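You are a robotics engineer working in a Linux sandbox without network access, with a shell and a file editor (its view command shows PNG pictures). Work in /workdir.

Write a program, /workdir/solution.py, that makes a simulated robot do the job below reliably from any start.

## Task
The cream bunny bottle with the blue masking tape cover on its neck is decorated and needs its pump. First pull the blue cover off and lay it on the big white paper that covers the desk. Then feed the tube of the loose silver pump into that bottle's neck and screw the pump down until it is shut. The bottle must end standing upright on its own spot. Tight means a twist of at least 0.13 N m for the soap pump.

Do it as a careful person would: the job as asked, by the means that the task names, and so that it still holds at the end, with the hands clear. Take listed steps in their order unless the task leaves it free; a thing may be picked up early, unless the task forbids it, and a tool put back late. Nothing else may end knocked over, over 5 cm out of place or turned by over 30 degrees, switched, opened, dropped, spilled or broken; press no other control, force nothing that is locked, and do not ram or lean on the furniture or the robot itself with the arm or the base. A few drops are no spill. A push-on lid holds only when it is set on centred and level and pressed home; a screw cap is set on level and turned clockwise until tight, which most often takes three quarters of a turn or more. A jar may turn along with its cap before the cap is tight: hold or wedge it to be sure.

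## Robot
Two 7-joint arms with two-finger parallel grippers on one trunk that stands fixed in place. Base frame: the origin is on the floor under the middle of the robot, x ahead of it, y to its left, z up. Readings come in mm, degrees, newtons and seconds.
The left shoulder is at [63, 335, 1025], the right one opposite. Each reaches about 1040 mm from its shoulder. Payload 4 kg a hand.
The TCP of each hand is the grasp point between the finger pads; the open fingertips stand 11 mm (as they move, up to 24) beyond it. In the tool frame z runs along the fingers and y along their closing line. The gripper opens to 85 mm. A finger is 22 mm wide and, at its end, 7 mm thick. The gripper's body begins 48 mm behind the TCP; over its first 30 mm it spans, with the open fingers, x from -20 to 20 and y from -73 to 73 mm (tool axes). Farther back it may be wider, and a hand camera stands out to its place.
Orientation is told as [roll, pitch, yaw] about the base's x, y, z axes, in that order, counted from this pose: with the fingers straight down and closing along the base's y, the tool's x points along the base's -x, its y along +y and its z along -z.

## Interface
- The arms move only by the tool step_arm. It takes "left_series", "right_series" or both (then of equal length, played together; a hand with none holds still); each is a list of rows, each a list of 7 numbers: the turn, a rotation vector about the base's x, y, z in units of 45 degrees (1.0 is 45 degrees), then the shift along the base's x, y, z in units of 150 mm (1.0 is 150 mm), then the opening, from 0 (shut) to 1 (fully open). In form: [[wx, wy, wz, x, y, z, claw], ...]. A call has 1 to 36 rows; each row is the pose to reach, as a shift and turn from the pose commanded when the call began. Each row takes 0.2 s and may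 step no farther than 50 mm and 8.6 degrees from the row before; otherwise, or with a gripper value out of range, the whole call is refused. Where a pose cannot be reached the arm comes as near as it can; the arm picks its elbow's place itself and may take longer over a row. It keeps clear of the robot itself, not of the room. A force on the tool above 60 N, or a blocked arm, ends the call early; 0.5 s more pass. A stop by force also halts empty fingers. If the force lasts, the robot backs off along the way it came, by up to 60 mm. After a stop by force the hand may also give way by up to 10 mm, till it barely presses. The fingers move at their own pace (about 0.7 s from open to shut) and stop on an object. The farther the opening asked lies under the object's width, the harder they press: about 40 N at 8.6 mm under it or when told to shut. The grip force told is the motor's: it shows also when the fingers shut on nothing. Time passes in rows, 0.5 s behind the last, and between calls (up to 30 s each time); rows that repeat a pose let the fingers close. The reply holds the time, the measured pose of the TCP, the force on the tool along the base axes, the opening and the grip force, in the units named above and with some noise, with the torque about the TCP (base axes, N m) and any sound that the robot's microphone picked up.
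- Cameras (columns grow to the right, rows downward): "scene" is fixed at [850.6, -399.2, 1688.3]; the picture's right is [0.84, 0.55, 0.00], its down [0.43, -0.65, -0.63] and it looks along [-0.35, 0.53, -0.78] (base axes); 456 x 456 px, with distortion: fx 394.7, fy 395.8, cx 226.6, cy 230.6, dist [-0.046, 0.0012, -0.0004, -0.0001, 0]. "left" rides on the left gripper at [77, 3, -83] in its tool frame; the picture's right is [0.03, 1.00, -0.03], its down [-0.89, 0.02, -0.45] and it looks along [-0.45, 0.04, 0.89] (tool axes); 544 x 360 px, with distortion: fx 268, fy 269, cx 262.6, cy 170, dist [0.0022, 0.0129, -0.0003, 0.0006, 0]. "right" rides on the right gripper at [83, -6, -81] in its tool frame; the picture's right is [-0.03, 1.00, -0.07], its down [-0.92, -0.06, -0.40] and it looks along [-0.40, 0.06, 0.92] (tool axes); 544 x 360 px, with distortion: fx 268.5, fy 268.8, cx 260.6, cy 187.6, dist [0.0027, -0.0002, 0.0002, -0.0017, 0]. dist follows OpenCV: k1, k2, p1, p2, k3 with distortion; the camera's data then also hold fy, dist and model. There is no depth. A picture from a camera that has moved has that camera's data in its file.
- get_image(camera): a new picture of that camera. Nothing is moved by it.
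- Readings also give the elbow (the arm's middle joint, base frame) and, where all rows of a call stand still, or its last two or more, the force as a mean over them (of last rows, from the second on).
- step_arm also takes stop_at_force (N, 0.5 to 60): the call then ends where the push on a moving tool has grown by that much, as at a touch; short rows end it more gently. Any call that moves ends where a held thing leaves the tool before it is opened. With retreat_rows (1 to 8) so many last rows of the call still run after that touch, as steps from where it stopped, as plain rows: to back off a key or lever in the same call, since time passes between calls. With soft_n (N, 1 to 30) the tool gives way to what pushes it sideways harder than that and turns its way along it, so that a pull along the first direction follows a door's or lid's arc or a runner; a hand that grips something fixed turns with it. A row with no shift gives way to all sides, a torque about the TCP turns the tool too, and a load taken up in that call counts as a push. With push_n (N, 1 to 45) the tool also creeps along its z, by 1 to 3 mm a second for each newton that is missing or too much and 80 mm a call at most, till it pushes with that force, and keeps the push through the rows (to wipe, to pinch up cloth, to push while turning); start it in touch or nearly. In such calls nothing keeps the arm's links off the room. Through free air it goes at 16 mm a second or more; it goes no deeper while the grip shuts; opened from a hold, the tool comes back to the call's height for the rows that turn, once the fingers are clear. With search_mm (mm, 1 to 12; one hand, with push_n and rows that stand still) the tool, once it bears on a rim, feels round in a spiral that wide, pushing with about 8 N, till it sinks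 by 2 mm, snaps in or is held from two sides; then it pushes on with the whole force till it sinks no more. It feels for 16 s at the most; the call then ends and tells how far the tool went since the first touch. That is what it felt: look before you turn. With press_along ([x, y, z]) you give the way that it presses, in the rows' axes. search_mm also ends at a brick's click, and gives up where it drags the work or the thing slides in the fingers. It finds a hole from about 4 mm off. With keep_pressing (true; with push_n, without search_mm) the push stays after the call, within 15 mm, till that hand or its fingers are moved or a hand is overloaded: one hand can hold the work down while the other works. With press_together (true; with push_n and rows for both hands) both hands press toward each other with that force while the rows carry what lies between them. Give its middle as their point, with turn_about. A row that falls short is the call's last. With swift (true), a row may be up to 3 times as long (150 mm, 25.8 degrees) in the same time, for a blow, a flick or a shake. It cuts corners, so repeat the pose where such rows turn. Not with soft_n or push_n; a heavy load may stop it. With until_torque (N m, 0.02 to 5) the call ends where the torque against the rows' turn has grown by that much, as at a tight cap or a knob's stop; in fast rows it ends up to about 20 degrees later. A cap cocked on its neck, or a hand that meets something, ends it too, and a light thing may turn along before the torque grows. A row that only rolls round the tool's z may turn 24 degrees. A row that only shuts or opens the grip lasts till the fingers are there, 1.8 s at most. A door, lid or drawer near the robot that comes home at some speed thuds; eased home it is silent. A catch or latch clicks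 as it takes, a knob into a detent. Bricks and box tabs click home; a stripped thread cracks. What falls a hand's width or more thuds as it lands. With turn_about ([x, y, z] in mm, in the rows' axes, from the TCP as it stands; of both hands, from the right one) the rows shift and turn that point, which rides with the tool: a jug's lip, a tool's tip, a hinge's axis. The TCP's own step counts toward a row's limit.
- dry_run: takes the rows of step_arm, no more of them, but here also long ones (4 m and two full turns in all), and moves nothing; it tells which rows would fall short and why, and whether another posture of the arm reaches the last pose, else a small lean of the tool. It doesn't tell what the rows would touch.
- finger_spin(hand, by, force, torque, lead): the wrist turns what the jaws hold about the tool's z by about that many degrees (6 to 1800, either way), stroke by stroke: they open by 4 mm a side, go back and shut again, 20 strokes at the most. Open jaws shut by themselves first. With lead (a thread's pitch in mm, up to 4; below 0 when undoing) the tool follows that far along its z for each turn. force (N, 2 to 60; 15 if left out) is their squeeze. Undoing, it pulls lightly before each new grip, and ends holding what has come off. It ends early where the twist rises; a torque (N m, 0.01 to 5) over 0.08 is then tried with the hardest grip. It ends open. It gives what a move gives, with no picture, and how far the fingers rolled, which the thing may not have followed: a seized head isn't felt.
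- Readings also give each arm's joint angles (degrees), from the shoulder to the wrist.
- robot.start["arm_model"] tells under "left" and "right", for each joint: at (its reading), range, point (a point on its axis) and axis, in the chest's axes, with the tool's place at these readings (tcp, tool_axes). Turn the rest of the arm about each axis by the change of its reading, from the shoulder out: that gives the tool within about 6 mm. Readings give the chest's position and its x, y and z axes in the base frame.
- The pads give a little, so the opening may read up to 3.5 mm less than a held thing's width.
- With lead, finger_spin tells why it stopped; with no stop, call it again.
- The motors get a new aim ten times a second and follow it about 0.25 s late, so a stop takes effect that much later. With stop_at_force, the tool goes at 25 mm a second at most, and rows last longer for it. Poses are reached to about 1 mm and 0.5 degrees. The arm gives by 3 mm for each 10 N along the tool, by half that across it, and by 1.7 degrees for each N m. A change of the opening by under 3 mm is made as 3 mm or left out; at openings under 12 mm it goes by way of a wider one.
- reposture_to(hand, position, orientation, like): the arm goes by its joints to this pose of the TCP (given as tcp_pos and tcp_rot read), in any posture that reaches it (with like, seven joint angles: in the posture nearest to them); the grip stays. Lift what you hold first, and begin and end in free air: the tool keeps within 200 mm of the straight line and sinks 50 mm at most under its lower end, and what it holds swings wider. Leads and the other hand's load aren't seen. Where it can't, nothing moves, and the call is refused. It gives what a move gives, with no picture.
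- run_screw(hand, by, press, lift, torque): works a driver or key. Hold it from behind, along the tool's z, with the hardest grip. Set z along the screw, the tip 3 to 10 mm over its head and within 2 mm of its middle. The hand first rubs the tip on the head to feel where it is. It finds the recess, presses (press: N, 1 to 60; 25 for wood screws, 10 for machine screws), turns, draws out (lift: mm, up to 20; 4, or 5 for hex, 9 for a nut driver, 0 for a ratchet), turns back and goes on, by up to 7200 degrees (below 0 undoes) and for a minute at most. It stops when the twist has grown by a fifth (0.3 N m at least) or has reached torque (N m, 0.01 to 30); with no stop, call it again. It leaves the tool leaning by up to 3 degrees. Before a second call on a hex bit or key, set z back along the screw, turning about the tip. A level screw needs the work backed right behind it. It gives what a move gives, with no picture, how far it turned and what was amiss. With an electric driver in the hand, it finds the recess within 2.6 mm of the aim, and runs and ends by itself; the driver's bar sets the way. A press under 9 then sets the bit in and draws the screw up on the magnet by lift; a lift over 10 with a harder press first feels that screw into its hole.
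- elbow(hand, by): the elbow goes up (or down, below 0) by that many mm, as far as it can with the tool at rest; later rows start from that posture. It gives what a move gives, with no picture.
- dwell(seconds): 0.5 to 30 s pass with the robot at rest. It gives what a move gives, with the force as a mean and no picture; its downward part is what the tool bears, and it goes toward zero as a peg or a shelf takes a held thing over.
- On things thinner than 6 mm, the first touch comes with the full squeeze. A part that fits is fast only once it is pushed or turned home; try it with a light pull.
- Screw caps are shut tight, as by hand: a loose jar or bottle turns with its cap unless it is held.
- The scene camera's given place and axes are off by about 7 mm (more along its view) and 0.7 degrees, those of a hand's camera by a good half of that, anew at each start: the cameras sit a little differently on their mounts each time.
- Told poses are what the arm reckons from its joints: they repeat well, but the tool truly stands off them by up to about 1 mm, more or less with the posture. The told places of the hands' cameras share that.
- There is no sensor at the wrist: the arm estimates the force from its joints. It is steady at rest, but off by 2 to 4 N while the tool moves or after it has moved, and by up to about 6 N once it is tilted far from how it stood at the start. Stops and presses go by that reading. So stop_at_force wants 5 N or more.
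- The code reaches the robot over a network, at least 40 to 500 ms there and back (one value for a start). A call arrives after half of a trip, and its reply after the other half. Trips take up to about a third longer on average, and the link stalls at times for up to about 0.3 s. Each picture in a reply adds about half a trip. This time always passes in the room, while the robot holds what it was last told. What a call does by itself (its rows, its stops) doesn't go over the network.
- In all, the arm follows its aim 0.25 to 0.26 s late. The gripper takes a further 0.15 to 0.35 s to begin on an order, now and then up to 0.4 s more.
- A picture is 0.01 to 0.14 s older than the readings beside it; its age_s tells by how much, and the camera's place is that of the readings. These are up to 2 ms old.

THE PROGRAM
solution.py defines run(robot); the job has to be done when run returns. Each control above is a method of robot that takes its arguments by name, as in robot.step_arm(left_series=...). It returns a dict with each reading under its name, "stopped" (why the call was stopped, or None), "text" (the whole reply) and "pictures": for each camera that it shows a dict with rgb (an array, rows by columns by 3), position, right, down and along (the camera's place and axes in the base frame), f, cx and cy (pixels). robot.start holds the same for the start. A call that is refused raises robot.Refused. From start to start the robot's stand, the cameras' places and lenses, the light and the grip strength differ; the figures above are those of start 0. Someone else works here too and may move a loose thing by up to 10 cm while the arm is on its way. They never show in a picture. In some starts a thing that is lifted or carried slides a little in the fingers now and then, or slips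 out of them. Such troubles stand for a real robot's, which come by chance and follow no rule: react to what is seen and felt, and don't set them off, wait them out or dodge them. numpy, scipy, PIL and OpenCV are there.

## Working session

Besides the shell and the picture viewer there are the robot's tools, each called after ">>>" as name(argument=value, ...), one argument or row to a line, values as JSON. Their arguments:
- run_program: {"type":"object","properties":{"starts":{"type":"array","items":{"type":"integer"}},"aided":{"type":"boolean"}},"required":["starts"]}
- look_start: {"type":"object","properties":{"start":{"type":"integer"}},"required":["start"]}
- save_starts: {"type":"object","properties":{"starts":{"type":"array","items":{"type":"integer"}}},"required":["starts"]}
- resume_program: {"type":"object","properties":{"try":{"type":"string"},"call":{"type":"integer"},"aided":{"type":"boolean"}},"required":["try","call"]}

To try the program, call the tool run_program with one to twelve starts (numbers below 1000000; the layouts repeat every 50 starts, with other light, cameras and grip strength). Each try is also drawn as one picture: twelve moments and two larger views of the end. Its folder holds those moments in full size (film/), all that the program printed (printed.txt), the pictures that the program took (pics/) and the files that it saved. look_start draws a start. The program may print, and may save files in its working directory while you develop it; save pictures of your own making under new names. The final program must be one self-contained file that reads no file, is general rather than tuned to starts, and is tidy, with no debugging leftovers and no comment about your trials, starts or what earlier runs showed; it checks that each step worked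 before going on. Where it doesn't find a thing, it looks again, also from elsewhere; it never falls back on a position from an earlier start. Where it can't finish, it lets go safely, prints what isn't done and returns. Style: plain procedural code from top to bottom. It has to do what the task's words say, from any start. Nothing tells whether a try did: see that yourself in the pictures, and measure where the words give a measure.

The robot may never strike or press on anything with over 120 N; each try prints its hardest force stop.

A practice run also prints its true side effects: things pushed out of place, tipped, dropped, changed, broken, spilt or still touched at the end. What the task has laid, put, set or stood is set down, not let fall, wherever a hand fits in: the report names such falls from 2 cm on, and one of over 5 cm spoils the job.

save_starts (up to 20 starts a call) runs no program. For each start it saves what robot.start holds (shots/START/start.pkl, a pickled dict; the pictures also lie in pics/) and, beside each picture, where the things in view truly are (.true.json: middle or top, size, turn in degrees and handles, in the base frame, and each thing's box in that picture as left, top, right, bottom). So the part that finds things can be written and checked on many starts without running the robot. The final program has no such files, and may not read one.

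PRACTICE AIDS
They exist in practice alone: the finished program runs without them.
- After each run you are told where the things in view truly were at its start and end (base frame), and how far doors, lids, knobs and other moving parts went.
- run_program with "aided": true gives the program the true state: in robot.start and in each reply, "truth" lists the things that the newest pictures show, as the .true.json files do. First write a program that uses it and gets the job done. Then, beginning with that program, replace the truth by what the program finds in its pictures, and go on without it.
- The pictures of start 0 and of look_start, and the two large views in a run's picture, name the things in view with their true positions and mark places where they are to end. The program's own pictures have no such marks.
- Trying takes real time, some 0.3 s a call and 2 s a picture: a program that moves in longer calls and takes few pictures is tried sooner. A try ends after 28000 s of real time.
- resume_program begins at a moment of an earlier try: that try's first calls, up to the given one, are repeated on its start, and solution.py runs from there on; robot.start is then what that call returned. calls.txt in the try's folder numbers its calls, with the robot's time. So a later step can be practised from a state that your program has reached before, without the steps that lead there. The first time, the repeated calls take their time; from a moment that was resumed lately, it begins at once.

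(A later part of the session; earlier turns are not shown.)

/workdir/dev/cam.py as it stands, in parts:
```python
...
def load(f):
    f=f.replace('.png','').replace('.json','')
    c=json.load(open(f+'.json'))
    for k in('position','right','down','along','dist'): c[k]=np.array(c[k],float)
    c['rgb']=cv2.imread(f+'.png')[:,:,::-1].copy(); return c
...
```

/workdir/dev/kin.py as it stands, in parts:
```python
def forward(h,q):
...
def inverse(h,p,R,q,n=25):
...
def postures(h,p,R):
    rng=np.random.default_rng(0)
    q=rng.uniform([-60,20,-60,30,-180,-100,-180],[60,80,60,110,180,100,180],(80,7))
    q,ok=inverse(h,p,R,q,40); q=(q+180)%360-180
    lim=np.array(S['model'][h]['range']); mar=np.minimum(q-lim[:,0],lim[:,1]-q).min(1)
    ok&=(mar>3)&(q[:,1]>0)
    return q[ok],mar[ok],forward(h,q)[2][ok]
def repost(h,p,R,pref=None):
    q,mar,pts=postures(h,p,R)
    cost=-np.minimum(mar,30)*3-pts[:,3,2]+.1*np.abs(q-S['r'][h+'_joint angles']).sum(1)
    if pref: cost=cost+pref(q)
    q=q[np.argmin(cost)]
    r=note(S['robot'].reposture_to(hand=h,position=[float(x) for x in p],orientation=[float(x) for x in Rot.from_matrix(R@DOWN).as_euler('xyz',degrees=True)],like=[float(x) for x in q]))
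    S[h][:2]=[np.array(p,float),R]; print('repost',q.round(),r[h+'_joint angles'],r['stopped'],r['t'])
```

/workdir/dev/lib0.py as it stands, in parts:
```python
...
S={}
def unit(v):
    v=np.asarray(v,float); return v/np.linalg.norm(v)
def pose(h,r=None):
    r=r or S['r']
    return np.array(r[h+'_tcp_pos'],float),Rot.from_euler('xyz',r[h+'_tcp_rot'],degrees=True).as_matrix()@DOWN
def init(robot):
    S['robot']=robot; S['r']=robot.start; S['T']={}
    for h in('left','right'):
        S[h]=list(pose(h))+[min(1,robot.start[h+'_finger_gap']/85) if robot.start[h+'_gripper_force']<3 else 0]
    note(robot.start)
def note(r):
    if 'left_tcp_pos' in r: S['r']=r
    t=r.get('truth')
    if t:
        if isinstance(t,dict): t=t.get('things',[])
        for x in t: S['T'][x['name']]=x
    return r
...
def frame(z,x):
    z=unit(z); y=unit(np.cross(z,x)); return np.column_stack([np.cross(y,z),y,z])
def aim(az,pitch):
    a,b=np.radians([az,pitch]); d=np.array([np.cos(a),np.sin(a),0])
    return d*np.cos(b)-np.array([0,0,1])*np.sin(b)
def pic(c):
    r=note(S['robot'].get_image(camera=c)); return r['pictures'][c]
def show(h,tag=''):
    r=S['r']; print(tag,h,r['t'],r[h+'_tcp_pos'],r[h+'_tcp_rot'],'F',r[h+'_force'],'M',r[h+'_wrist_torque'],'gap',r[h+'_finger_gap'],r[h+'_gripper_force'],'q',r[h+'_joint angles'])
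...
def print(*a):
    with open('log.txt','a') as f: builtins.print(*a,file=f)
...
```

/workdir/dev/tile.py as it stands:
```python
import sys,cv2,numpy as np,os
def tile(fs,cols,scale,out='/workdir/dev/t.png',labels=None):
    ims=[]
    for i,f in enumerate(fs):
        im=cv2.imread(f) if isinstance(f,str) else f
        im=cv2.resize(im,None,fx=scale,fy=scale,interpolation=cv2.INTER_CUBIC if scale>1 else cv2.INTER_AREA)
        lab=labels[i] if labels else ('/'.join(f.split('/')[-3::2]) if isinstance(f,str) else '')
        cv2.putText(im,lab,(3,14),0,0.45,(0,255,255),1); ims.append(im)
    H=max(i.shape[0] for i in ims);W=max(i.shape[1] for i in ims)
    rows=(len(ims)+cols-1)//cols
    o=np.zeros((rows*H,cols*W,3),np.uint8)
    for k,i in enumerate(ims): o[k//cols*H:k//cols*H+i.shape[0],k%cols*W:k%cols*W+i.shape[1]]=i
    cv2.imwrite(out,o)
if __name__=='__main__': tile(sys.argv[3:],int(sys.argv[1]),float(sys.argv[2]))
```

```bash
cd /workdir; R=$(ls -d runs/*start45* | tail -1); echo $R; sed 's/ q \[.*//' $R/log.txt | cut -c1-400
```

```text
runs/011_start45
stopped in row 3 (right hand): it sank and bears again, or is held from two sides; the commanded pose is now the measured one ['chest position: [-0.0, -0.1, 1024.6]', 'chest axes: [[1.0, 0.0, 0.0], [0.0, 1.0, 0.0], [0.0, 0.0, 1.0]]', 'stopped in row 3 (right hand): it sank and bears again, or is held from two sides; the commanded pose is now the measured one']
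 right 87.4 [761.8, 99.4, 959.2] [1.0, 69.9, -134.4] F [1.9, -2.9, -3.0] M [0.46, -0.67, 0.27] gap 34.9 38.9
    p [773.0, 108.0, 898.0] 59.0 1
    b [773.0, 107.0, 879.0] -88.0 1
    p [773.0, 107.0, 898.0] 59.0 1
    l [781.0, 103.0, 995.0] -0.0 [0.01, -0.01, -1.0]
    b [773.0, 107.0, 879.0] -88.0 1
 right 88.7 [761.7, 99.6, 959.0] [0.9, 69.8, -134.4] F [1.3, -1.7, -3.4] M [0.42, -0.63, 0.25] gap 45.7 0.0
0 59.0 9.0 [774.0, 107.0, 897.0] 0 -88.0 34.9 [0.43, 0.36] R [-1.1, -2.0, -2.5] 0.15 L [-0.6, 1.6, 3.2] 0.31
1 8.0 -42.0 [774.0, 107.0, 897.0] 0 -88.0 34.9 [0.24, 0.31] R [-0.4, -4.1, -2.1] 0.28 L [-0.9, 2.0, 3.1] 0.25
2 -42.0 -92.0 [774.0, 106.0, 897.0] 0 -88.0 34.9 [0.33, 0.36] R [3.5, -1.6, -1.2] -0.05 L [-2.6, 0.6, 4.3] 0.19
3 -92.0 -142.0 [774.0, 106.0, 896.0] 1 -88.0 34.6 [0.34, 0.38] R [2.8, -3.1, -2.7] 0.09 L [-4.2, 1.4, 3.8] 0.43
4 -141.0 169.0 [773.0, 106.0, 896.0] 1 -88.0 34.9 [0.21, 0.2] R [3.7, -4.3, -1.2] 0.18 L [-4.9, 1.1, 3.7] 0.43
5 169.0 119.0 [774.0, 106.0, 895.0] 1 -88.0 34.9 [0.1, 0.54] R [3.0, -3.0, -0.9] -0.07 L [-4.9, 0.6, 4.1] 0.47
6 119.0 69.0 [774.0, 106.0, 894.0] 1 -88.0 34.9 [0.39, 0.15] R [2.2, -3.0, 0.6] 0.03 L [-2.2, 4.4, 3.3] 0.05
7 69.0 57.0 [768.0, 105.0, 894.0] 1 -91.0 34.6 [0.34, -0.03] R [6.7, -1.9, -0.2] 0.56 L [-10.0, 3.0, 5.9] -0.21
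8 59.0 57.0 [768.0, 104.0, 895.0] 1 -91.0 34.6 [0.43, 0.33] R [6.7, -1.7, -2.2] 1.49 L [-6.3, 1.8, 3.8] -1.5
short right 3.1143498023364407 t: 182.7
left_tcp_pos: [769.6, 118.7, 822.3]
left_tcp_rot: [0.0, 71.3, 110.0]
left_force: [-1.4, 1.6, 3.0]
left_mean force: [-3.89, 0.89, 3.47]
left_wrist_torque: [0.6, 0.38, 0.22]
left_finger_gap: 65.9
left_gripper_force: 33.8
left_joint angles: [-11.9, 73.1, -12.5, 65.1, -77.0, 59.7, 133.6]
left_elbow: [453.2, 418.0, 1147.9]
right_tcp_pos: [762.1, 103.4, 953.3]
right_tcp_rot: [-2.8, 86.7, -170.7]
right_force: [1.9, -0.9, -2.7]
right_mean force: [3.85, -0.69, -2.41]
right_wrist_torque: [0.02, -0.81, -0.09]
right_finger_gap: 45.4
right_gripper_force: 0.1
right_joint angles: [9.4, 92.2, -81.1, 83.5, -0.6, -80.7, 81.1]
right_elbow: [477.0, -271.8, 1015.0]
right joints allow a turn about the tool's z of: [300.0, -360.0]
chest position: [0.1, -0.1, 1024.6]
chest axes: [[1.0, 0.0, -0.0001], [0.0, 1.0, 0.0], [0.0001, 0.0, 1.0]]
9 59.0 57.0 [768.0, 104.0, 895.0] 2 -91.0 34.6 [0.28, 0.27] R [8.1, -2.0, -2.9] 1.68 L [-8.7, 2.1, 3.4] -1.33
10 59.0 56.0 [767.0, 103.0, 895.0] 2 -91.0 34.6 [0.33, 0.13] R [8.2, -3.1, -2.3] 1.11 L [-10.3, 1.8, 2.3] -0.4
short right 3.2425928312023693 t: 204.4
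left_tcp_pos: [769.4, 118.7, 822.1]
left_tcp_rot: [0.0, 71.3, 110.0]
left_force: [-2.9, 1.2, 2.9]
left_mean force: [-5.72, 0.56, 3.19]
left_wrist_torque: [0.52, 0.32, 0.16]
left_finger_gap: 65.9
left_gripper_force: 33.8
left_joint angles: [-11.9, 73.2, -12.5, 65.1, -76.9, 59.7, 133.6]
left_elbow: [453.1, 417.9, 1147.8]
right_tcp_pos: [762.1, 102.6, 953.0]
right_tcp_rot: [-6.7, 86.9, -174.6]
right_force: [1.2, -2.1, -2.3]
right_mean force: [4.04, -1.67, -2.54]
right_wrist_torque: [-0.02, -0.79, 0.03]
right_finger_gap: 45.4
right_gripper_force: 0.0
right_joint angles: [9.3, 92.1, -80.4, 83.6, -0.5, -80.8, 80.3]
right_elbow: [476.9, -272.1, 1016.1]
right joints allow a turn about the tool's z of: [300.0, -360.0]
chest position: [0.1, -0.1, 1024.6]
chest axes: [[1.0, 0.0, -0.0001], [0.0, 1.0, 0.0], [0.0001, 0.0, 1.0]]
11 59.0 56.0 [768.0, 104.0, 895.0] 2 -91.0 34.6 [0.36, 0.46] R [7.1, -3.1, -0.3] 0.68 L [-11.9, 2.1, 4.4] -0.03
short right 3.6961014483142827 t: 215.1
left_tcp_pos: [769.4, 118.7, 822.5]
left_tcp_rot: [0.0, 71.3, 110.0]
left_force: [-3.8, 1.6, 0.8]
left_mean force: [-5.05, 1.02, 1.78]
left_wrist_torque: [0.38, 0.05, 0.44]
left_finger_gap: 65.9
left_gripper_force: 33.0
left_joint angles: [-11.9, 73.2, -12.5, 65.1, -76.9, 59.7, 133.7]
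left_elbow: [452.9, 417.9, 1148.2]
right_tcp_pos: [762.7, 103.1, 953.2]
right_tcp_rot: [-4.1, 86.9, -172.3]
right_force: [0.3, -2.5, -2.4]
right_mean force: [2.49, -2.03, -2.42]
right_wrist_torque: [0.0, -0.75, 0.26]
right_finger_gap: 45.4
right_gripper_force: 0.0
right_joint angles: [9.6, 91.6, -79.9, 83.2, -1.1, -80.9, 79.9]
right_elbow: [477.0, -269.9, 1019.2]
right joints allow a turn about the tool's z of: [300.0, -360.0]
chest position: [0.1, -0.1, 1024.6]
chest axes: [[1.0, 0.0, -0.0001], [0.0, 1.0, 0.0], [0.0001, 0.0, 1.0]]
12 59.0 56.0 [767.0, 103.0, 895.0] 2 -92.0 34.6 [0.36, 0.41] R [7.9, -3.5, -2.1] 1.79 L [-8.1, 4.5, 2.8] -1.33
short right 4.4565835233073825 t: 226.6
left_tcp_pos: [769.4, 118.7, 822.2]
left_tcp_rot: [0.0, 71.3, 110.0]
left_force: [-4.2, 1.3, 1.2]
left_mean force: [-7.09, 1.19, 2.45]
left_wrist_torque: [0.5, 0.21, 0.38]
left_finger_gap: 65.9
left_gripper_force: 32.9
left_joint angles: [-11.9, 73.1, -12.5, 65.1, -76.9, 59.7, 133.6]
left_elbow: [452.8, 417.9, 1148.0]
right_tcp_pos: [763.5, 102.7, 952.7]
right_tcp_rot: [-4.2, 86.5, -171.5]
right_force: [2.4, -2.9, -2.6]
right_mean force: [4.02, -1.56, -2.72]
right_wrist_torque: [0.04, -0.7, 0.48]
right_finger_gap: 45.4
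right_gripper_force: 0.1
right_joint angles: [8.9, 90.9, -79.2, 83.8, -1.8, -79.6, 79.3]
right_elbow: [477.0, -274.7, 1024.0]
right joints allow a turn about the tool's z of: [300.0, -360.0]
chest position: [0.1, -0.1, 1024.6]
chest axes: [[1.0, 0.0, -0.0001], [0.0, 1.0, 0.0], [0.0001, 0.0, 1.0]]
13 58.0 56.0 [768.0, 103.0, 895.0] 2 -91.0 34.6 [0.33, 0.33] R [8.8, -1.2, -1.5] 1.4 L [-9.1, 2.0, 5.5] -1.26
short right 3.9791989746711294 t: 237.6
left_tcp_pos: [769.5, 118.6, 822.4]
left_tcp_rot: [0.0, 71.3, 110.0]
left_force: [-2.9, 0.2, 1.2]
left_mean force: [-4.37, 0.11, 2.18]
left_wrist_torque: [0.48, 0.16, 0.39]
left_finger_gap: 65.9
left_gripper_force: 33.1
left_joint angles: [-11.9, 73.2, -12.5, 65.1, -76.9, 59.7, 133.7]
left_elbow: [453.2, 418.0, 1147.9]
right_tcp_pos: [762.8, 102.6, 953.4]
right_tcp_rot: [0.7, 86.6, -167.8]
right_force: [0.4, -1.7, -2.5]
right_mean force: [2.47, -1.07, -3.07]
right_wrist_torque: [0.12, -0.73, 0.03]
right_finger_gap: 45.4
right_gripper_force: 0.0
right_joint angles: [9.9, 90.6, -78.7, 83.1, -2.5, -81.1, 79.2]
right_elbow: [476.0, -268.2, 1027.0]
right joints allow a turn about the tool's z of: [300.0, -360.0]
chest position: [0.1, -0.1, 1024.6]
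chest axes: [[1.0, 0.0, -0.0001], [0.0, 1.0, 0.0], [0.0001, 0.0, 1.0]]
14 58.0 56.0 [767.0, 103.0, 895.0] 2 -92.0 34.6 [0.23, 0.34] R [7.6, -2.6, -1.9] 1.23 L [-8.9, 1.5, 3.3] -0.79
short right 7.350291720701955 t: 249.5
left_tcp_pos: [769.5, 118.9, 822.3]
left_tcp_rot: [0.0, 71.3, 110.0]
left_force: [-1.5, 1.4, 0.6]
left_mean force: [-3.2, 1.37, 1.53]
left_wrist_torque: [0.31, 0.28, 0.17]
left_finger_gap: 65.9
left_gripper_force: 33.1
left_joint angles: [-11.9, 73.2, -12.6, 65.1, -76.9, 59.7, 133.6]
left_elbow: [453.2, 418.0, 1147.9]
right_tcp_pos: [766.5, 102.8, 952.4]
right_tcp_rot: [-1.9, 86.6, -169.6]
right_force: [1.6, -2.6, -3.3]
right_mean force: [3.24, -1.43, -2.77]
right_wrist_torque: [0.03, -0.82, 0.31]
right_finger_gap: 45.4
right_gripper_force: 0.1
right_joint angles: [9.4, 90.1, -77.7, 83.0, -2.7, -79.5, 78.1]
right_elbow: [477.0, -270.8, 1031.0]
right joints allow a turn about the tool's z of: [300.0, -360.0]
chest position: [0.1, -0.1, 1024.6]
chest axes: [[1.0, 0.0, -0.0001], [0.0, 1.0, 0.0], [0.0001, 0.0, 1.0]]
15 58.0 55.0 [767.0, 103.0, 895.0] 2 -92.0 34.6 [0.46, 0.21] R [8.3, -1.3, -1.0] 0.76 L [-11.5, 3.0, 5.1] -0.46
short right 7.8318155569266485 t: 261.2
left_tcp_pos: [769.2, 118.8, 822.1]
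left_tcp_rot: [0.0, 71.3, 110.0]
left_force: [-1.8, 1.0, 2.4]
left_mean force: [-3.22, 0.36, 2.01]
left_wrist_torque: [0.62, 0.25, 0.16]
left_finger_gap: 65.9
left_gripper_force: 33.0
left_joint angles: [-11.9, 73.1, -12.5, 65.2, -76.9, 59.6, 133.6]
left_elbow: [452.1, 417.9, 1148.0]
right_tcp_pos: [766.7, 101.7, 953.1]
right_tcp_rot: [-4.3, 86.5, -172.0]
right_force: [1.3, -1.7, -2.9]
right_mean force: [2.65, -1.3, -2.79]
right_wrist_torque: [0.01, -0.72, 0.02]
right_finger_gap: 45.4
right_gripper_force: 0.1
right_joint angles: [9.6, 88.1, -75.0, 83.1, -4.5, -79.2, 75.5]
right_elbow: [476.0, -270.0, 1045.2]
right joints allow a turn about the tool's z of: [300.0, -360.0]
chest position: [0.1, -0.1, 1024.6]
chest axes: [[1.0, 0.0, -0.0001], [0.0, 1.0, 0.0], [0.0001, 0.0, 1.0]]
16 58.0 55.0 [767.0, 103.0, 895.0] 2 -92.0 34.6 [0.47, 0.14] R [7.5, -4.7, -0.4] 1.28 L [-9.7, 2.2, 4.7] -0.61
short right 7.6754986842675965 t: 273.5
left_tcp_pos: [769.4, 118.7, 822.2]
left_tcp_rot: [0.0, 71.3, 109.9]
left_force: [-2.4, 0.0, 0.6]
left_mean force: [-4.01, -0.01, 1.39]
left_wrist_torque: [0.36, 0.25, 0.31]
left_finger_gap: 65.9
left_gripper_force: 32.9
left_joint angles: [-11.9, 73.2, -12.6, 65.1, -76.9, 59.7, 133.6]
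left_elbow: [453.1, 417.9, 1147.9]
right_tcp_pos: [766.8, 102.6, 952.3]
right_tcp_rot: [-1.6, 86.4, -168.5]
right_force: [1.3, -1.7, -3.0]
right_mean force: [3.21, -1.5, -2.22]
right_wrist_torque: [-0.01, -0.81, 0.06]
right_finger_gap: 45.4
right_gripper_force: 0.0
right_joint angles: [9.6, 86.4, -72.4, 83.5, -5.9, -78.1, 73.2]
right_elbow: [475.1, -269.9, 1057.0]
right joints allow a turn about the tool's z of: [300.0, -360.0]
chest position: [0.1, -0.1, 1024.6]
chest axes: [[1.0, 0.0, -0.0001], [0.0, 1.0, 0.0], [0.0001, 0.0, 1.0]]
17 58.0 55.0 [767.0, 103.0, 895.0] 2 -92.0 34.6 [0.28, 0.3] R [6.9, -3.4, 0.3] 1.21 L [-10.3, 2.8, 2.5] -0.43
short right 5.80424713581971 t: 284.5
left_tcp_pos: [769.3, 118.7, 822.0]
left_tcp_rot: [0.0, 71.3, 109.9]
left_force: [-2.3, 0.1, 0.8]
left_mean force: [-4.38, 0.58, 2.5]
left_wrist_torque: [0.54, 0.33, 0.26]
left_finger_gap: 65.9
left_gripper_force: 32.9
left_joint angles: [-11.9, 73.1, -12.6, 65.1, -76.8, 59.6, 133.6]
left_elbow: [452.0, 418.0, 1148.1]
right_tcp_pos: [764.8, 102.4, 952.9]
right_tcp_rot: [-2.4, 86.5, -170.1]
right_force: [0.8, -2.5, -2.8]
right_mean force: [2.92, -1.8, -2.61]
right_wrist_torque: [0.16, -0.83, 0.14]
right_finger_gap: 45.4
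right_gripper_force: 0.1
right_joint angles: [10.7, 84.5, -69.6, 83.4, -8.0, -78.9, 70.6]
right_elbow: [473.1, -262.0, 1070.9]
right joints allow a turn about the tool's z of: [300.0, -360.0]
chest position: [0.1, -0.1, 1024.6]
chest axes: [[1.0, 0.0, -0.0001], [0.0, 1.0, 0.0], [0.0001, 0.0, 1.0]]
18 58.0 55.0 [767.0, 103.0, 895.0] 2 -93.0 34.6 [0.21, 0.24] R [6.9, -3.7, -0.1] 1.45 L [-8.4, 2.6, 3.3] -1.06
short right 6.243102453145103 t: 296.2
left_tcp_pos: [769.4, 118.8, 822.3]
left_tcp_rot: [0.0, 71.3, 110.0]
left_force: [-3.3, 1.9, 1.8]
left_mean force: [-4.9, 1.57, 1.86]
left_wrist_torque: [0.49, 0.29, 0.36]
left_finger_gap: 65.9
left_gripper_force: 33.0
left_joint angles: [-11.9, 73.2, -12.6, 65.1, -76.8, 59.6, 133.6]
left_elbow: [453.0, 419.0, 1148.1]
right_tcp_pos: [765.3, 102.5, 952.7]
right_tcp_rot: [-1.3, 86.5, -169.2]
right_force: [1.6, -1.9, -2.4]
right_mean force: [3.18, -1.4, -2.44]
right_wrist_torque: [0.16, -0.58, 0.16]
right_finger_gap: 45.4
right_gripper_force: 0.1
right_joint angles: [11.7, 82.3, -65.9, 83.3, -10.2, -78.4, 67.5]
right_elbow: [468.9, -254.9, 1087.0]
right joints allow a turn about the tool's z of: [300.0, -360.0]
chest position: [0.1, -0.1, 1024.6]
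chest axes: [[1.0, 0.0, -0.0001], [0.0, 1.0, 0.0], [0.0001, 0.0, 1.0]]
19 58.0 54.0 [767.0, 103.0, 895.0] 2 -93.0 34.6 [0.53, 0.26] R [8.2, -3.4, -0.3] 1.08 L [-9.5, 4.8, 5.8] -1.01
short right 5.770081563538625 t: 308.4
left_tcp_pos: [769.5, 118.4, 822.4]
left_tcp_rot: [0.0, 71.3, 110.0]
left_force: [-3.5, 0.1, 2.0]
left_mean force: [-4.54, 0.8, 2.33]
left_wrist_torque: [0.55, 0.3, 0.44]
left_finger_gap: 65.9
left_gripper_force: 32.3
left_joint angles: [-11.9, 73.2, -12.6, 65.1, -76.8, 59.6, 133.6]
left_elbow: [453.0, 418.1, 1148.0]
right_tcp_pos: [764.8, 102.6, 953.0]
right_tcp_rot: [-4.2, 86.7, -171.4]
right_force: [1.4, -1.3, -3.0]
right_mean force: [2.99, -1.35, -3.0]
right_wrist_torque: [0.05, -0.86, 0.04]
right_finger_gap: 45.4
right_gripper_force: 0.1
right_joint angles: [11.9, 80.7, -63.3, 83.8, -11.1, -77.5, 64.8]
right_elbow: [466.9, -253.1, 1097.9]
right joints allow a turn about the tool's z of: [300.0, -360.0]
chest position: [0.1, -0.1, 1024.6]
chest axes: [[1.0, 0.0, -0.0001], [0.0, 1.0, 0.0], [0.0001, 0.0, 1.0]]
```

```bash
cd /workdir/dev
cat > a3.py <<'E'
import pickle
exec(open('lib0.py').read().split('import builtins')[0]); exec(open('kin.py').read())
UP=np.array([0,0,1.])
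st=pickle.load(open('../shots/45/start.pkl','rb')); S['model']=st['arm_model']; S['chest']=np.array(st['chest position'])
RP=frame(aim(6,71),[-1,0,0]); q0,ok=inverse('right',np.array([641,-110,1079.]),RP,[5.5,35,-33.4,69.8,29.3,64.5,145.8]); print(q0.round(),ok)
RI=frame(aim(55,20),UP); p=np.array([773,107,958.])-RI[:,2]*14+UP*201-aim(55,0)*100
q,mar,pts=postures('right',p,RI)
cost=-np.minimum(mar,30)*3-pts[:,3,2]+.1*np.abs(q-q0).sum(1)+np.abs(q[:,6]); q=q[np.argmin(cost)]; print(q.round())
print(forward('right',q0+np.linspace(0,1,7)[:,None]*(q-q0))[0].round())
E
python3 a3.py
cat > e7.py <<'E'
def both(L,Rr):
    rows={};n=1;dd={}
    for h,(p,R) in (('left',L),('right',Rr)):
        p0,R0=pose(h); w=Rot.from_matrix(R@R0.T).as_rotvec(degrees=True); d=p-p0; dd[h]=(w,d)
        n=int(max(n,np.ceil(np.linalg.norm(d)/45),np.ceil(np.linalg.norm(w)/8))); S[h][:2]=[p,R]
    r=note(S['robot'].step_arm(**{h+'_series':[[*map(float,w*i/n/45),*map(float,d*i/n/150),1] for i in range(1,n+1)] for h,(w,d) in dd.items()}))
    for l in r['text'].split('\n'):
        if not l.startswith(('t:','left_','right_','chest','right joints allow','left joints allow')): print('   !',l)
def run(robot):
    init(robot); S['model']=robot.start['arm_model']; S['chest']=np.array(robot.start['chest position'])
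    T=S['T']; b=np.array(T['soap dispenser bottle']['centre']); z0,z1=T['soap dispenser bottle']['foot_top_z']
    views=[]
    def snap(h):
        v=pic(h); v['cam']=h; v['truth']=dict(T)
        if h!='scene': v['tool']=pose(h); show(h)
        views.append(v)
    home={h:pose(h) for h in('left','right')}
    both((np.array([450,230,1230.]),frame(aim(-5,70),-UP)),(np.array([450,-170,1230.]),frame(aim(0,70),-UP)))
    snap('left');snap('right')
    for h,y,az in(('left',290,-15),('right',-310,20)):
        try: repost(h,[450,y,1250],frame(aim(az,35),UP),lambda q:np.abs(q[:,4])*.5+np.abs(q[:,6])*.5)
        except robot.Refused as e: builtins.print(e); return
        snap(h)
    snap('scene')
    for dx,dy,hh,az,pt in [(-350,150,480,10,55),(-220,130,460,35,55),(-230,290,450,-5,58),(-150,380,420,60,40),(-90,220,400,45,45)]:
        ps=[]
        for sg in(1,-1):
            R=frame(aim(-sg*az,pt),UP); p=np.array([b[0]+dx,b[1]-80+sg*dy,z0+hh])
            w=p-R[:,2]*310-[60,sg*330,1025]; p=p-unit(w)*max(0,np.linalg.norm(w)-705); ps.append((p,R))
        both(*ps); snap('left');snap('right')
    pickle.dump(views,open('views.pkl','wb'))
    both((np.array([300,250,1230.]),frame(aim(0,85),UP)),(np.array([300,-250,1230.]),frame(aim(0,85),UP)))
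E
cat lib0.py kin.py e7.py > ../solution.py
```

```text
[[  7.  34. -33.  62.  27.  72. 142.]] [ True]
[ 13.  29.   1.  84.  94. -40. -78.]
[[ 641. -110. 1079.]
 [ 734. -128. 1107.]
 [ 798. -127. 1152.]
 [ 827. -102. 1194.]
 [ 820.  -59. 1214.]
 [ 779.  -14. 1202.]
 [ 708.   14. 1164.]]
```

>>> run_program(
  starts=[0,1,6,9,10,14,24,29,40,49,110,12],
  aided=true,
)

```text
start 0: the program ran to its end; ended at 41 s after 24 calls; force stops 0; side effects: none; picture: runs/012_start0/film.png
truly, at the start (base frame, mm): soap dispenser bottle middle [841.0, 101.0, 892.0], turned -87.0 degrees; glitter jar lid middle [617.0, 125.0, 936.0], turned -86.0 degrees; glitter jar middle [617.0, 125.0, 876.0], turned -86.0 degrees
truly, at the end (base frame, mm): soap dispenser bottle middle [841.0, 101.0, 892.0], turned -87.0 degrees; glitter jar lid middle [617.0, 125.0, 936.0], turned -86.0 degrees
truly, parts that move: soap pump plunger slides from 0 (shut) to 13 (open) mm: -0 at the start, -0 to -0 on the way, -0 at the end

start 1: the program ran to its end; ended at 50 s after 24 calls; force stops 0; side effects: none; picture: runs/012_start1/film.png
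truly, at the start (base frame, mm): soap dispenser bottle middle [744.0, 154.0, 803.0], turned -86.0 degrees; flat paintbrush middle [631.0, 383.0, 734.0], turned -5.0 degrees; masking tape cover middle [744.0, 154.0, 870.0], turned -86.0 degrees; frog money bank middle [599.0, -197.0, 787.0], turned 161.0 degrees; soap pump plunger middle [598.0, -43.0, 745.0], slid to -0.0 (shut 0.0, open 12.0); soap pump middle [686.0, -37.0, 745.0], turned -85.0 degrees; scalloped paper plate middle [670.0, 645.0, 776.0], turned -62.0 degrees; wrapped napkin pack middle [697.0, 658.0, 775.0], turned -61.0 degrees; gel pen cap middle [736.0, 611.0, 736.0], turned 97.0 degrees
truly, at the end (base frame, mm): soap dispenser bottle middle [744.0, 154.0, 803.0], turned -86.0 degrees
truly, parts that move: soap pump plunger slides from 0 (shut) to 12 (open) mm: -0 at the start, -0 to -0 on the way, -0 at the end

start 6: the program ran to its end; ended at 34 s after 24 calls; force stops 0; side effects: none; picture: runs/012_start6/film.png
truly, at the start (base frame, mm): soap dispenser bottle middle [802.0, 103.0, 800.0], turned -87.0 degrees; kitchen roll middle [618.0, -239.0, 838.0], turned -92.0 degrees; funnel middle [602.0, 87.0, 783.0], turned 28.0 degrees; soap pump plunger middle [654.0, -88.0, 742.0], slid to -0.0 (shut 0.0, open 11.0); masking tape cover middle [802.0, 103.0, 866.0], turned -87.0 degrees; soap pump middle [742.0, -85.0, 743.0], turned -87.0 degrees
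truly, at the end (base frame, mm): soap dispenser bottle middle [802.0, 103.0, 800.0], turned -87.0 degrees
truly, parts that move: soap pump plunger slides from 0 (shut) to 11 (open) mm: -0 at the start, -0 to -0 on the way, -0 at the end

start 9: the program ran to its end; ended at 43 s after 24 calls; force stops 0; side effects: none; picture: runs/012_start9/film.png
truly, at the start (base frame, mm): soap dispenser bottle middle [812.0, 201.0, 765.0], turned -83.0 degrees; glitter jar lid middle [576.0, 156.0, 805.0], turned -38.0 degrees; glitter jar middle [576.0, 156.0, 752.0], turned -38.0 degrees; soap pump plunger middle [681.0, 9.0, 709.0], slid to -0.0 (shut 0.0, open 11.0); soap pump middle [765.0, 21.0, 709.0], turned -81.0 degrees
truly, at the end (base frame, mm): soap dispenser bottle middle [812.0, 201.0, 765.0], turned -83.0 degrees
truly, parts that move: soap pump plunger slides from 0 (shut) to 11 (open) mm: -0 at the start, -0 to -0 on the way, -0 at the end

start 10: the program ran to its end; ended at 34 s after 24 calls; force stops 0; side effects: none; picture: runs/012_start10/film.png
truly, at the start (base frame, mm): soap dispenser bottle middle [680.0, 111.0, 861.0], turned -89.0 degrees; wood stain jar lid middle [583.0, 226.0, 907.0], turned -69.0 degrees; soap pump plunger middle [515.0, -90.0, 799.0], slid to -0.0 (shut 0.0, open 12.0); soap pump middle [609.0, -89.0, 799.0], turned -89.0 degrees; wood stain jar middle [584.0, 226.0, 847.0], turned -69.0 degrees; masking tape cover middle [680.0, 111.0, 931.0], turned -89.0 degrees
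truly, at the end (base frame, mm): soap dispenser bottle middle [680.0, 111.0, 861.0], turned -89.0 degrees; wood stain jar lid middle [583.0, 226.0, 907.0], turned -69.0 degrees
truly, parts that move: soap pump plunger slides from 0 (shut) to 12 (open) mm: -0 at the start, -0 to -0 on the way, -0 at the end

start 14: the program ran to its end; ended at 38 s after 24 calls; force stops 0; side effects: none; picture: runs/012_start14/film.png
truly, at the start (base frame, mm): soap dispenser bottle middle [797.0, 47.0, 781.0], turned -89.0 degrees; kitchen roll middle [609.0, 65.0, 818.0], turned -89.0 degrees; funnel middle [533.0, -346.0, 766.0], turned 19.0 degrees; soap pump plunger middle [649.0, -133.0, 725.0], slid to -0.0 (shut 0.0, open 11.0); masking tape cover middle [797.0, 47.0, 845.0], turned -89.0 degrees; soap pump middle [734.0, -129.0, 725.0], turned -87.0 degrees; flat paintbrush middle [743.0, 166.0, 715.0], turned 7.0 degrees
truly, at the end (base frame, mm): soap dispenser bottle middle [797.0, 47.0, 781.0], turned -89.0 degrees
truly, parts that move: soap pump plunger slides from 0 (shut) to 11 (open) mm: -0 at the start, -0 to -0 on the way, -0 at the end

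start 24: the program ran to its end; ended at 35 s after 24 calls; force stops 0; side effects: none; picture: runs/012_start24/film.png
truly, at the start (base frame, mm): soap dispenser bottle middle [838.0, -34.0, 767.0], turned -96.0 degrees; wood stain jar lid middle [564.0, -150.0, 812.0], turned -21.0 degrees; wood stain jar middle [564.0, -150.0, 756.0], turned -21.0 degrees; glitter jar lid middle [609.0, -26.0, 809.0], turned 139.0 degrees; glitter jar middle [609.0, -26.0, 755.0], turned 139.0 degrees; soap pump plunger middle [669.0, -193.0, 711.0], slid to -0.0 (shut 0.0, open 11.0); soap pump middle [754.0, -200.0, 711.0], turned -94.0 degrees
truly, at the end (base frame, mm): soap dispenser bottle middle [838.0, -34.0, 767.0], turned -96.0 degrees
truly, parts that move: soap pump plunger slides from 0 (shut) to 11 (open) mm: -0 at the start, -0 to -0 on the way, -0 at the end

start 29: the program ran to its end; ended at 33 s after 24 calls; force stops 0; side effects: none; picture: runs/012_start29/film.png
truly, at the start (base frame, mm): soap dispenser bottle middle [774.0, 94.0, 875.0], turned -92.0 degrees; soap pump plunger middle [594.0, -105.0, 811.0], slid to -0.0 (shut 0.0, open 13.0); masking tape cover middle [774.0, 94.0, 948.0], turned -92.0 degrees; soap pump middle [691.0, -109.0, 811.0], turned -92.0 degrees
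truly, at the end (base frame, mm): soap dispenser bottle middle [774.0, 94.0, 875.0], turned -92.0 degrees
truly, parts that move: soap pump plunger slides from 0 (shut) to 13 (open) mm: -0 at the start, -0 to -0 on the way, -0 at the end

start 40: the program ran to its end; ended at 38 s after 24 calls; force stops 0; side effects: none; picture: runs/012_start40/film.png
truly, at the start (base frame, mm): soap dispenser bottle middle [786.0, 72.0, 871.0], turned -94.0 degrees; kitchen roll middle [545.0, -319.0, 912.0], turned -35.0 degrees; glitter jar lid middle [580.0, 68.0, 913.0], turned 66.0 degrees; glitter jar middle [580.0, 68.0, 855.0], turned 66.0 degrees; soap pump plunger middle [604.0, -116.0, 809.0], slid to -0.0 (shut 0.0, open 12.0); wood stain jar lid middle [699.0, 213.0, 917.0], turned 91.0 degrees
truly, at the end (base frame, mm): soap dispenser bottle middle [786.0, 72.0, 871.0], turned -94.0 degrees; kitchen roll middle [545.0, -319.0, 912.0], turned -35.0 degrees
truly, parts that move: soap pump plunger slides from 0 (shut) to 12 (open) mm: -0 at the start, -0 to -0 on the way, -0 at the end

start 49: the program ran to its end; ended at 39 s after 24 calls; force stops 0; side effects: none; picture: runs/012_start49/film.png
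truly, at the start (base frame, mm): soap dispenser bottle middle [769.0, 45.0, 771.0], turned -93.0 degrees; soap pump plunger middle [607.0, -127.0, 715.0], slid to -0.0 (shut 0.0, open 11.0); soap pump middle [692.0, -132.0, 715.0], turned -93.0 degrees; frog money bank middle [612.0, 216.0, 752.0], turned 151.0 degrees; masking tape cover middle [769.0, 45.0, 836.0], turned -93.0 degrees; funnel middle [768.0, -324.0, 759.0], turned 27.0 degrees
truly, at the end (base frame, mm): soap dispenser bottle middle [769.0, 45.0, 771.0], turned -93.0 degrees
truly, parts that move: soap pump plunger slides from 0 (shut) to 11 (open) mm: -0 at the start, -0 to -0 on the way, -0 at the end

start 110: the program ran to its end; ended at 37 s after 24 calls; force stops 0; side effects: none; picture: runs/012_start110/film.png
truly, at the start (base frame, mm): soap dispenser bottle middle [680.0, 111.0, 861.0], turned -89.0 degrees; wood stain jar lid middle [582.0, 226.0, 907.0], turned -69.0 degrees; wood stain jar middle [583.0, 226.0, 847.0], turned -69.0 degrees; masking tape cover middle [680.0, 111.0, 931.0], turned -89.0 degrees; soap pump plunger middle [515.0, -90.0, 799.0], slid to -0.0 (shut 0.0, open 12.0); soap pump middle [609.0, -88.0, 799.0], turned -88.0 degrees; flat paintbrush middle [674.0, 335.0, 787.0], turned -29.0 degrees
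truly, at the end (base frame, mm): soap dispenser bottle middle [680.0, 111.0, 861.0], turned -89.0 degrees; wood stain jar lid middle [582.0, 226.0, 907.0], turned -69.0 degrees
truly, parts that move: soap pump plunger slides from 0 (shut) to 12 (open) mm: -0 at the start, -0 to -0 on the way, -0 at the end

start 12: the program ran to its end; ended at 47 s after 24 calls; force stops 0; side effects: none; picture: runs/012_start12/film.png
truly, at the start (base frame, mm): soap dispenser bottle middle [782.0, 25.0, 787.0], turned -94.0 degrees; funnel middle [497.0, -358.0, 773.0], turned -60.0 degrees; soap pump plunger middle [617.0, -146.0, 730.0], slid to -0.0 (shut 0.0, open 11.0); soap pump middle [702.0, -149.0, 731.0], turned -92.0 degrees; masking tape cover middle [782.0, 25.0, 851.0], turned -94.0 degrees; flat paintbrush middle [699.0, 197.0, 720.0], turned 32.0 degrees; wooden gift tag middle [648.0, -559.0, 718.0], turned -3.0 degrees; wooden stir stick middle [822.0, -333.0, 718.0], turned -31.0 degrees; frog money bank middle [886.0, -266.0, 770.0], turned -52.0 degrees; wide paintbrush middle [792.0, -444.0, 720.0], turned -48.0 degrees; small paintbrush middle [742.0, -534.0, 720.0], turned -7.0 degrees
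truly, at the end (base frame, mm): soap dispenser bottle middle [782.0, 25.0, 787.0], turned -94.0 degrees
truly, parts that move: soap pump plunger slides from 0 (shut) to 11 (open) mm: -0 at the start, -0 to -0 on the way, -0 at the end
```

```bash
cd /workdir; cat runs/012_*/log.txt | grep '!' | cut -c1-200 | head; cut -c1-250 runs/012_start40/log.txt | sed 's/F \[.*q//' ; python3 dev/tile.py 4 0.7 $(ls runs/012_start40/pics/*.png | grep -v scene | tail -14)
```

```text
   ! left hand out of reach, approached as far as the arm can: row 7 (row 7: joint 1 at its end (1 is at the shoulder); short by 4.0 mm and 2.0 degrees)
   ! right hand out of reach, approached as far as the arm can: row 8 (row 8: joint 1, 6 at its end (1 is at the shoulder); short by 11.0 mm and 5.0 degrees)
   ! right hand out of reach, approached as far as the arm can: row 8 (row 8: joint 1, 6 at its end (1 is at the shoulder); short by 5.0 mm and 2.0 degrees)
   ! right hand out of reach, approached as far as the arm can: row 6 (row 6: joint 1 at its end (1 is at the shoulder); short by 10.0 mm and 5.0 degrees)
   ! left hand out of reach, approached as far as the arm can: row 8 (row 8: joint 1, 6 at its end (1 is at the shoulder); short by 3.0 mm and 2.0 degrees)
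   ! left hand out of reach, approached as far as the arm can: row 9 (row 9: joint 1, 6 at its end (1 is at the shoulder); short by 11.0 mm and 6.0 degrees)
   ! right hand out of reach, approached as far as the arm can: row 9 (row 9: joint 1, 6 at its end (1 is at the shoulder); short by 16.0 mm and 8.0 degrees)
   ! right hand out of reach, approached as far as the arm can: row 9 (row 9: joint 1, 6 at its end (1 is at the shoulder); short by 15.0 mm and 8.0 degrees)
   ! left hand out of reach, approached as far as the arm can: row 9 (row 9: joint 1, 6 at its end (1 is at the shoulder); short by 17.0 mm and 9.0 degrees)
   ! left hand out of reach, approached as far as the arm can: row 6 (row 6: joint 1, 6 at its end (1 is at the shoulder); short by 9.0 mm and 4.0 degrees)
 left 1.7 [450.4, 230.1, 1230.6] [-0.1, -20.0, -4.9]  [18.6, -0.9, 1.3, 77.0, 4.1, 84.4, 167.9]
 right 1.7 [449.9, -171.0, 1230.0] [-0.1, -20.0, -0.1]  [30.7, 2.8, 1.6, 73.2, 9.7, 86.4, 151.7]
repost [-141.   27. -153.  110.   11.   40.    2.] [-136.7, 27.9, -151.5, 109.6, 14.7, 40.4, -2.1] None 12.7
 left 12.7 [449.6, 290.0, 1250.1] [-0.1, 54.9, 164.8]  [-136.7, 27.9, -151.5, 109.6, 14.7, 40.4, -2.1]
repost [-137.   29. -144.  108.    3.   42.   16.] [-133.7, 29.4, -143.3, 107.8, 6.5, 42.3, 13.0] None 21.6
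 right 21.6 [449.8, -310.6, 1250.0] [0.0, 54.7, -159.8]  [-133.7, 29.4, -143.3, 107.8, 6.5, 42.3, 13.0]
 left 23.8 [436.5, 142.1, 1274.1] [0.1, 35.0, 170.3]  [-117.4, 6.3, -155.2, 80.2, 18.6, 74.2, -27.5]
 right 23.8 [435.9, -157.2, 1273.5] [0.2, 35.3, -170.2]  [-133.4, 7.7, -166.7, 82.0, 15.8, 73.0, -23.5]
 left 26.4 [566.0, 121.8, 1254.8] [-0.2, 34.9, 144.9]  [-131.9, -13.4, -131.2, 66.8, -28.7, 74.3, 32.7]
 right 26.4 [566.6, -137.7, 1255.7] [-0.1, 34.9, -144.6]  [-138.7, -11.9, -138.0, 67.2, -27.5, 74.5, 33.9]
 left 28.9 [555.5, 282.2, 1243.1] [0.3, 32.1, -175.1]  [-123.4, -8.2, -119.9, 73.8, -5.7, 69.9, -3.2]
 right 28.9 [555.6, -298.9, 1242.9] [-0.2, 32.2, 174.5]  [-130.0, -6.7, -126.4, 74.3, -3.8, 69.4, -3.4]
   ! left hand out of reach, approached as far as the arm can: row 9 (row 9: joint 1, 6 at its end (1 is at the shoulder); short by 11.0 mm and 6.0 degrees)
   ! right hand out of reach, approached as far as the arm can: row 9 (row 9: joint 1, 6 at its end (1 is at the shoulder); short by 16.0 mm and 8.0 degrees)
 left 32.6 [628.7, 363.9, 1215.9] [0.8, 48.8, 126.2]  [-175.4, -40.0, -100.7, 61.8, -91.8, 117.6, 93.5]
 right 32.6 [625.6, -375.4, 1216.8] [-1.1, 48.0, -129.0]  [-175.3, -39.9, -98.7, 62.5, -91.5, 117.5, 92.6]
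 left 34.9 [696.3, 211.4, 1193.9] [0.1, 45.1, 135.2]  [-151.2, -39.2, -101.3, 64.6, -84.0, 93.1, 74.8]
 right 34.9 [696.5, -228.2, 1193.9] [0.2, 44.8, -134.7]  [-153.4, -39.7, -100.8, 63.9, -84.8, 94.9, 76.2]
```

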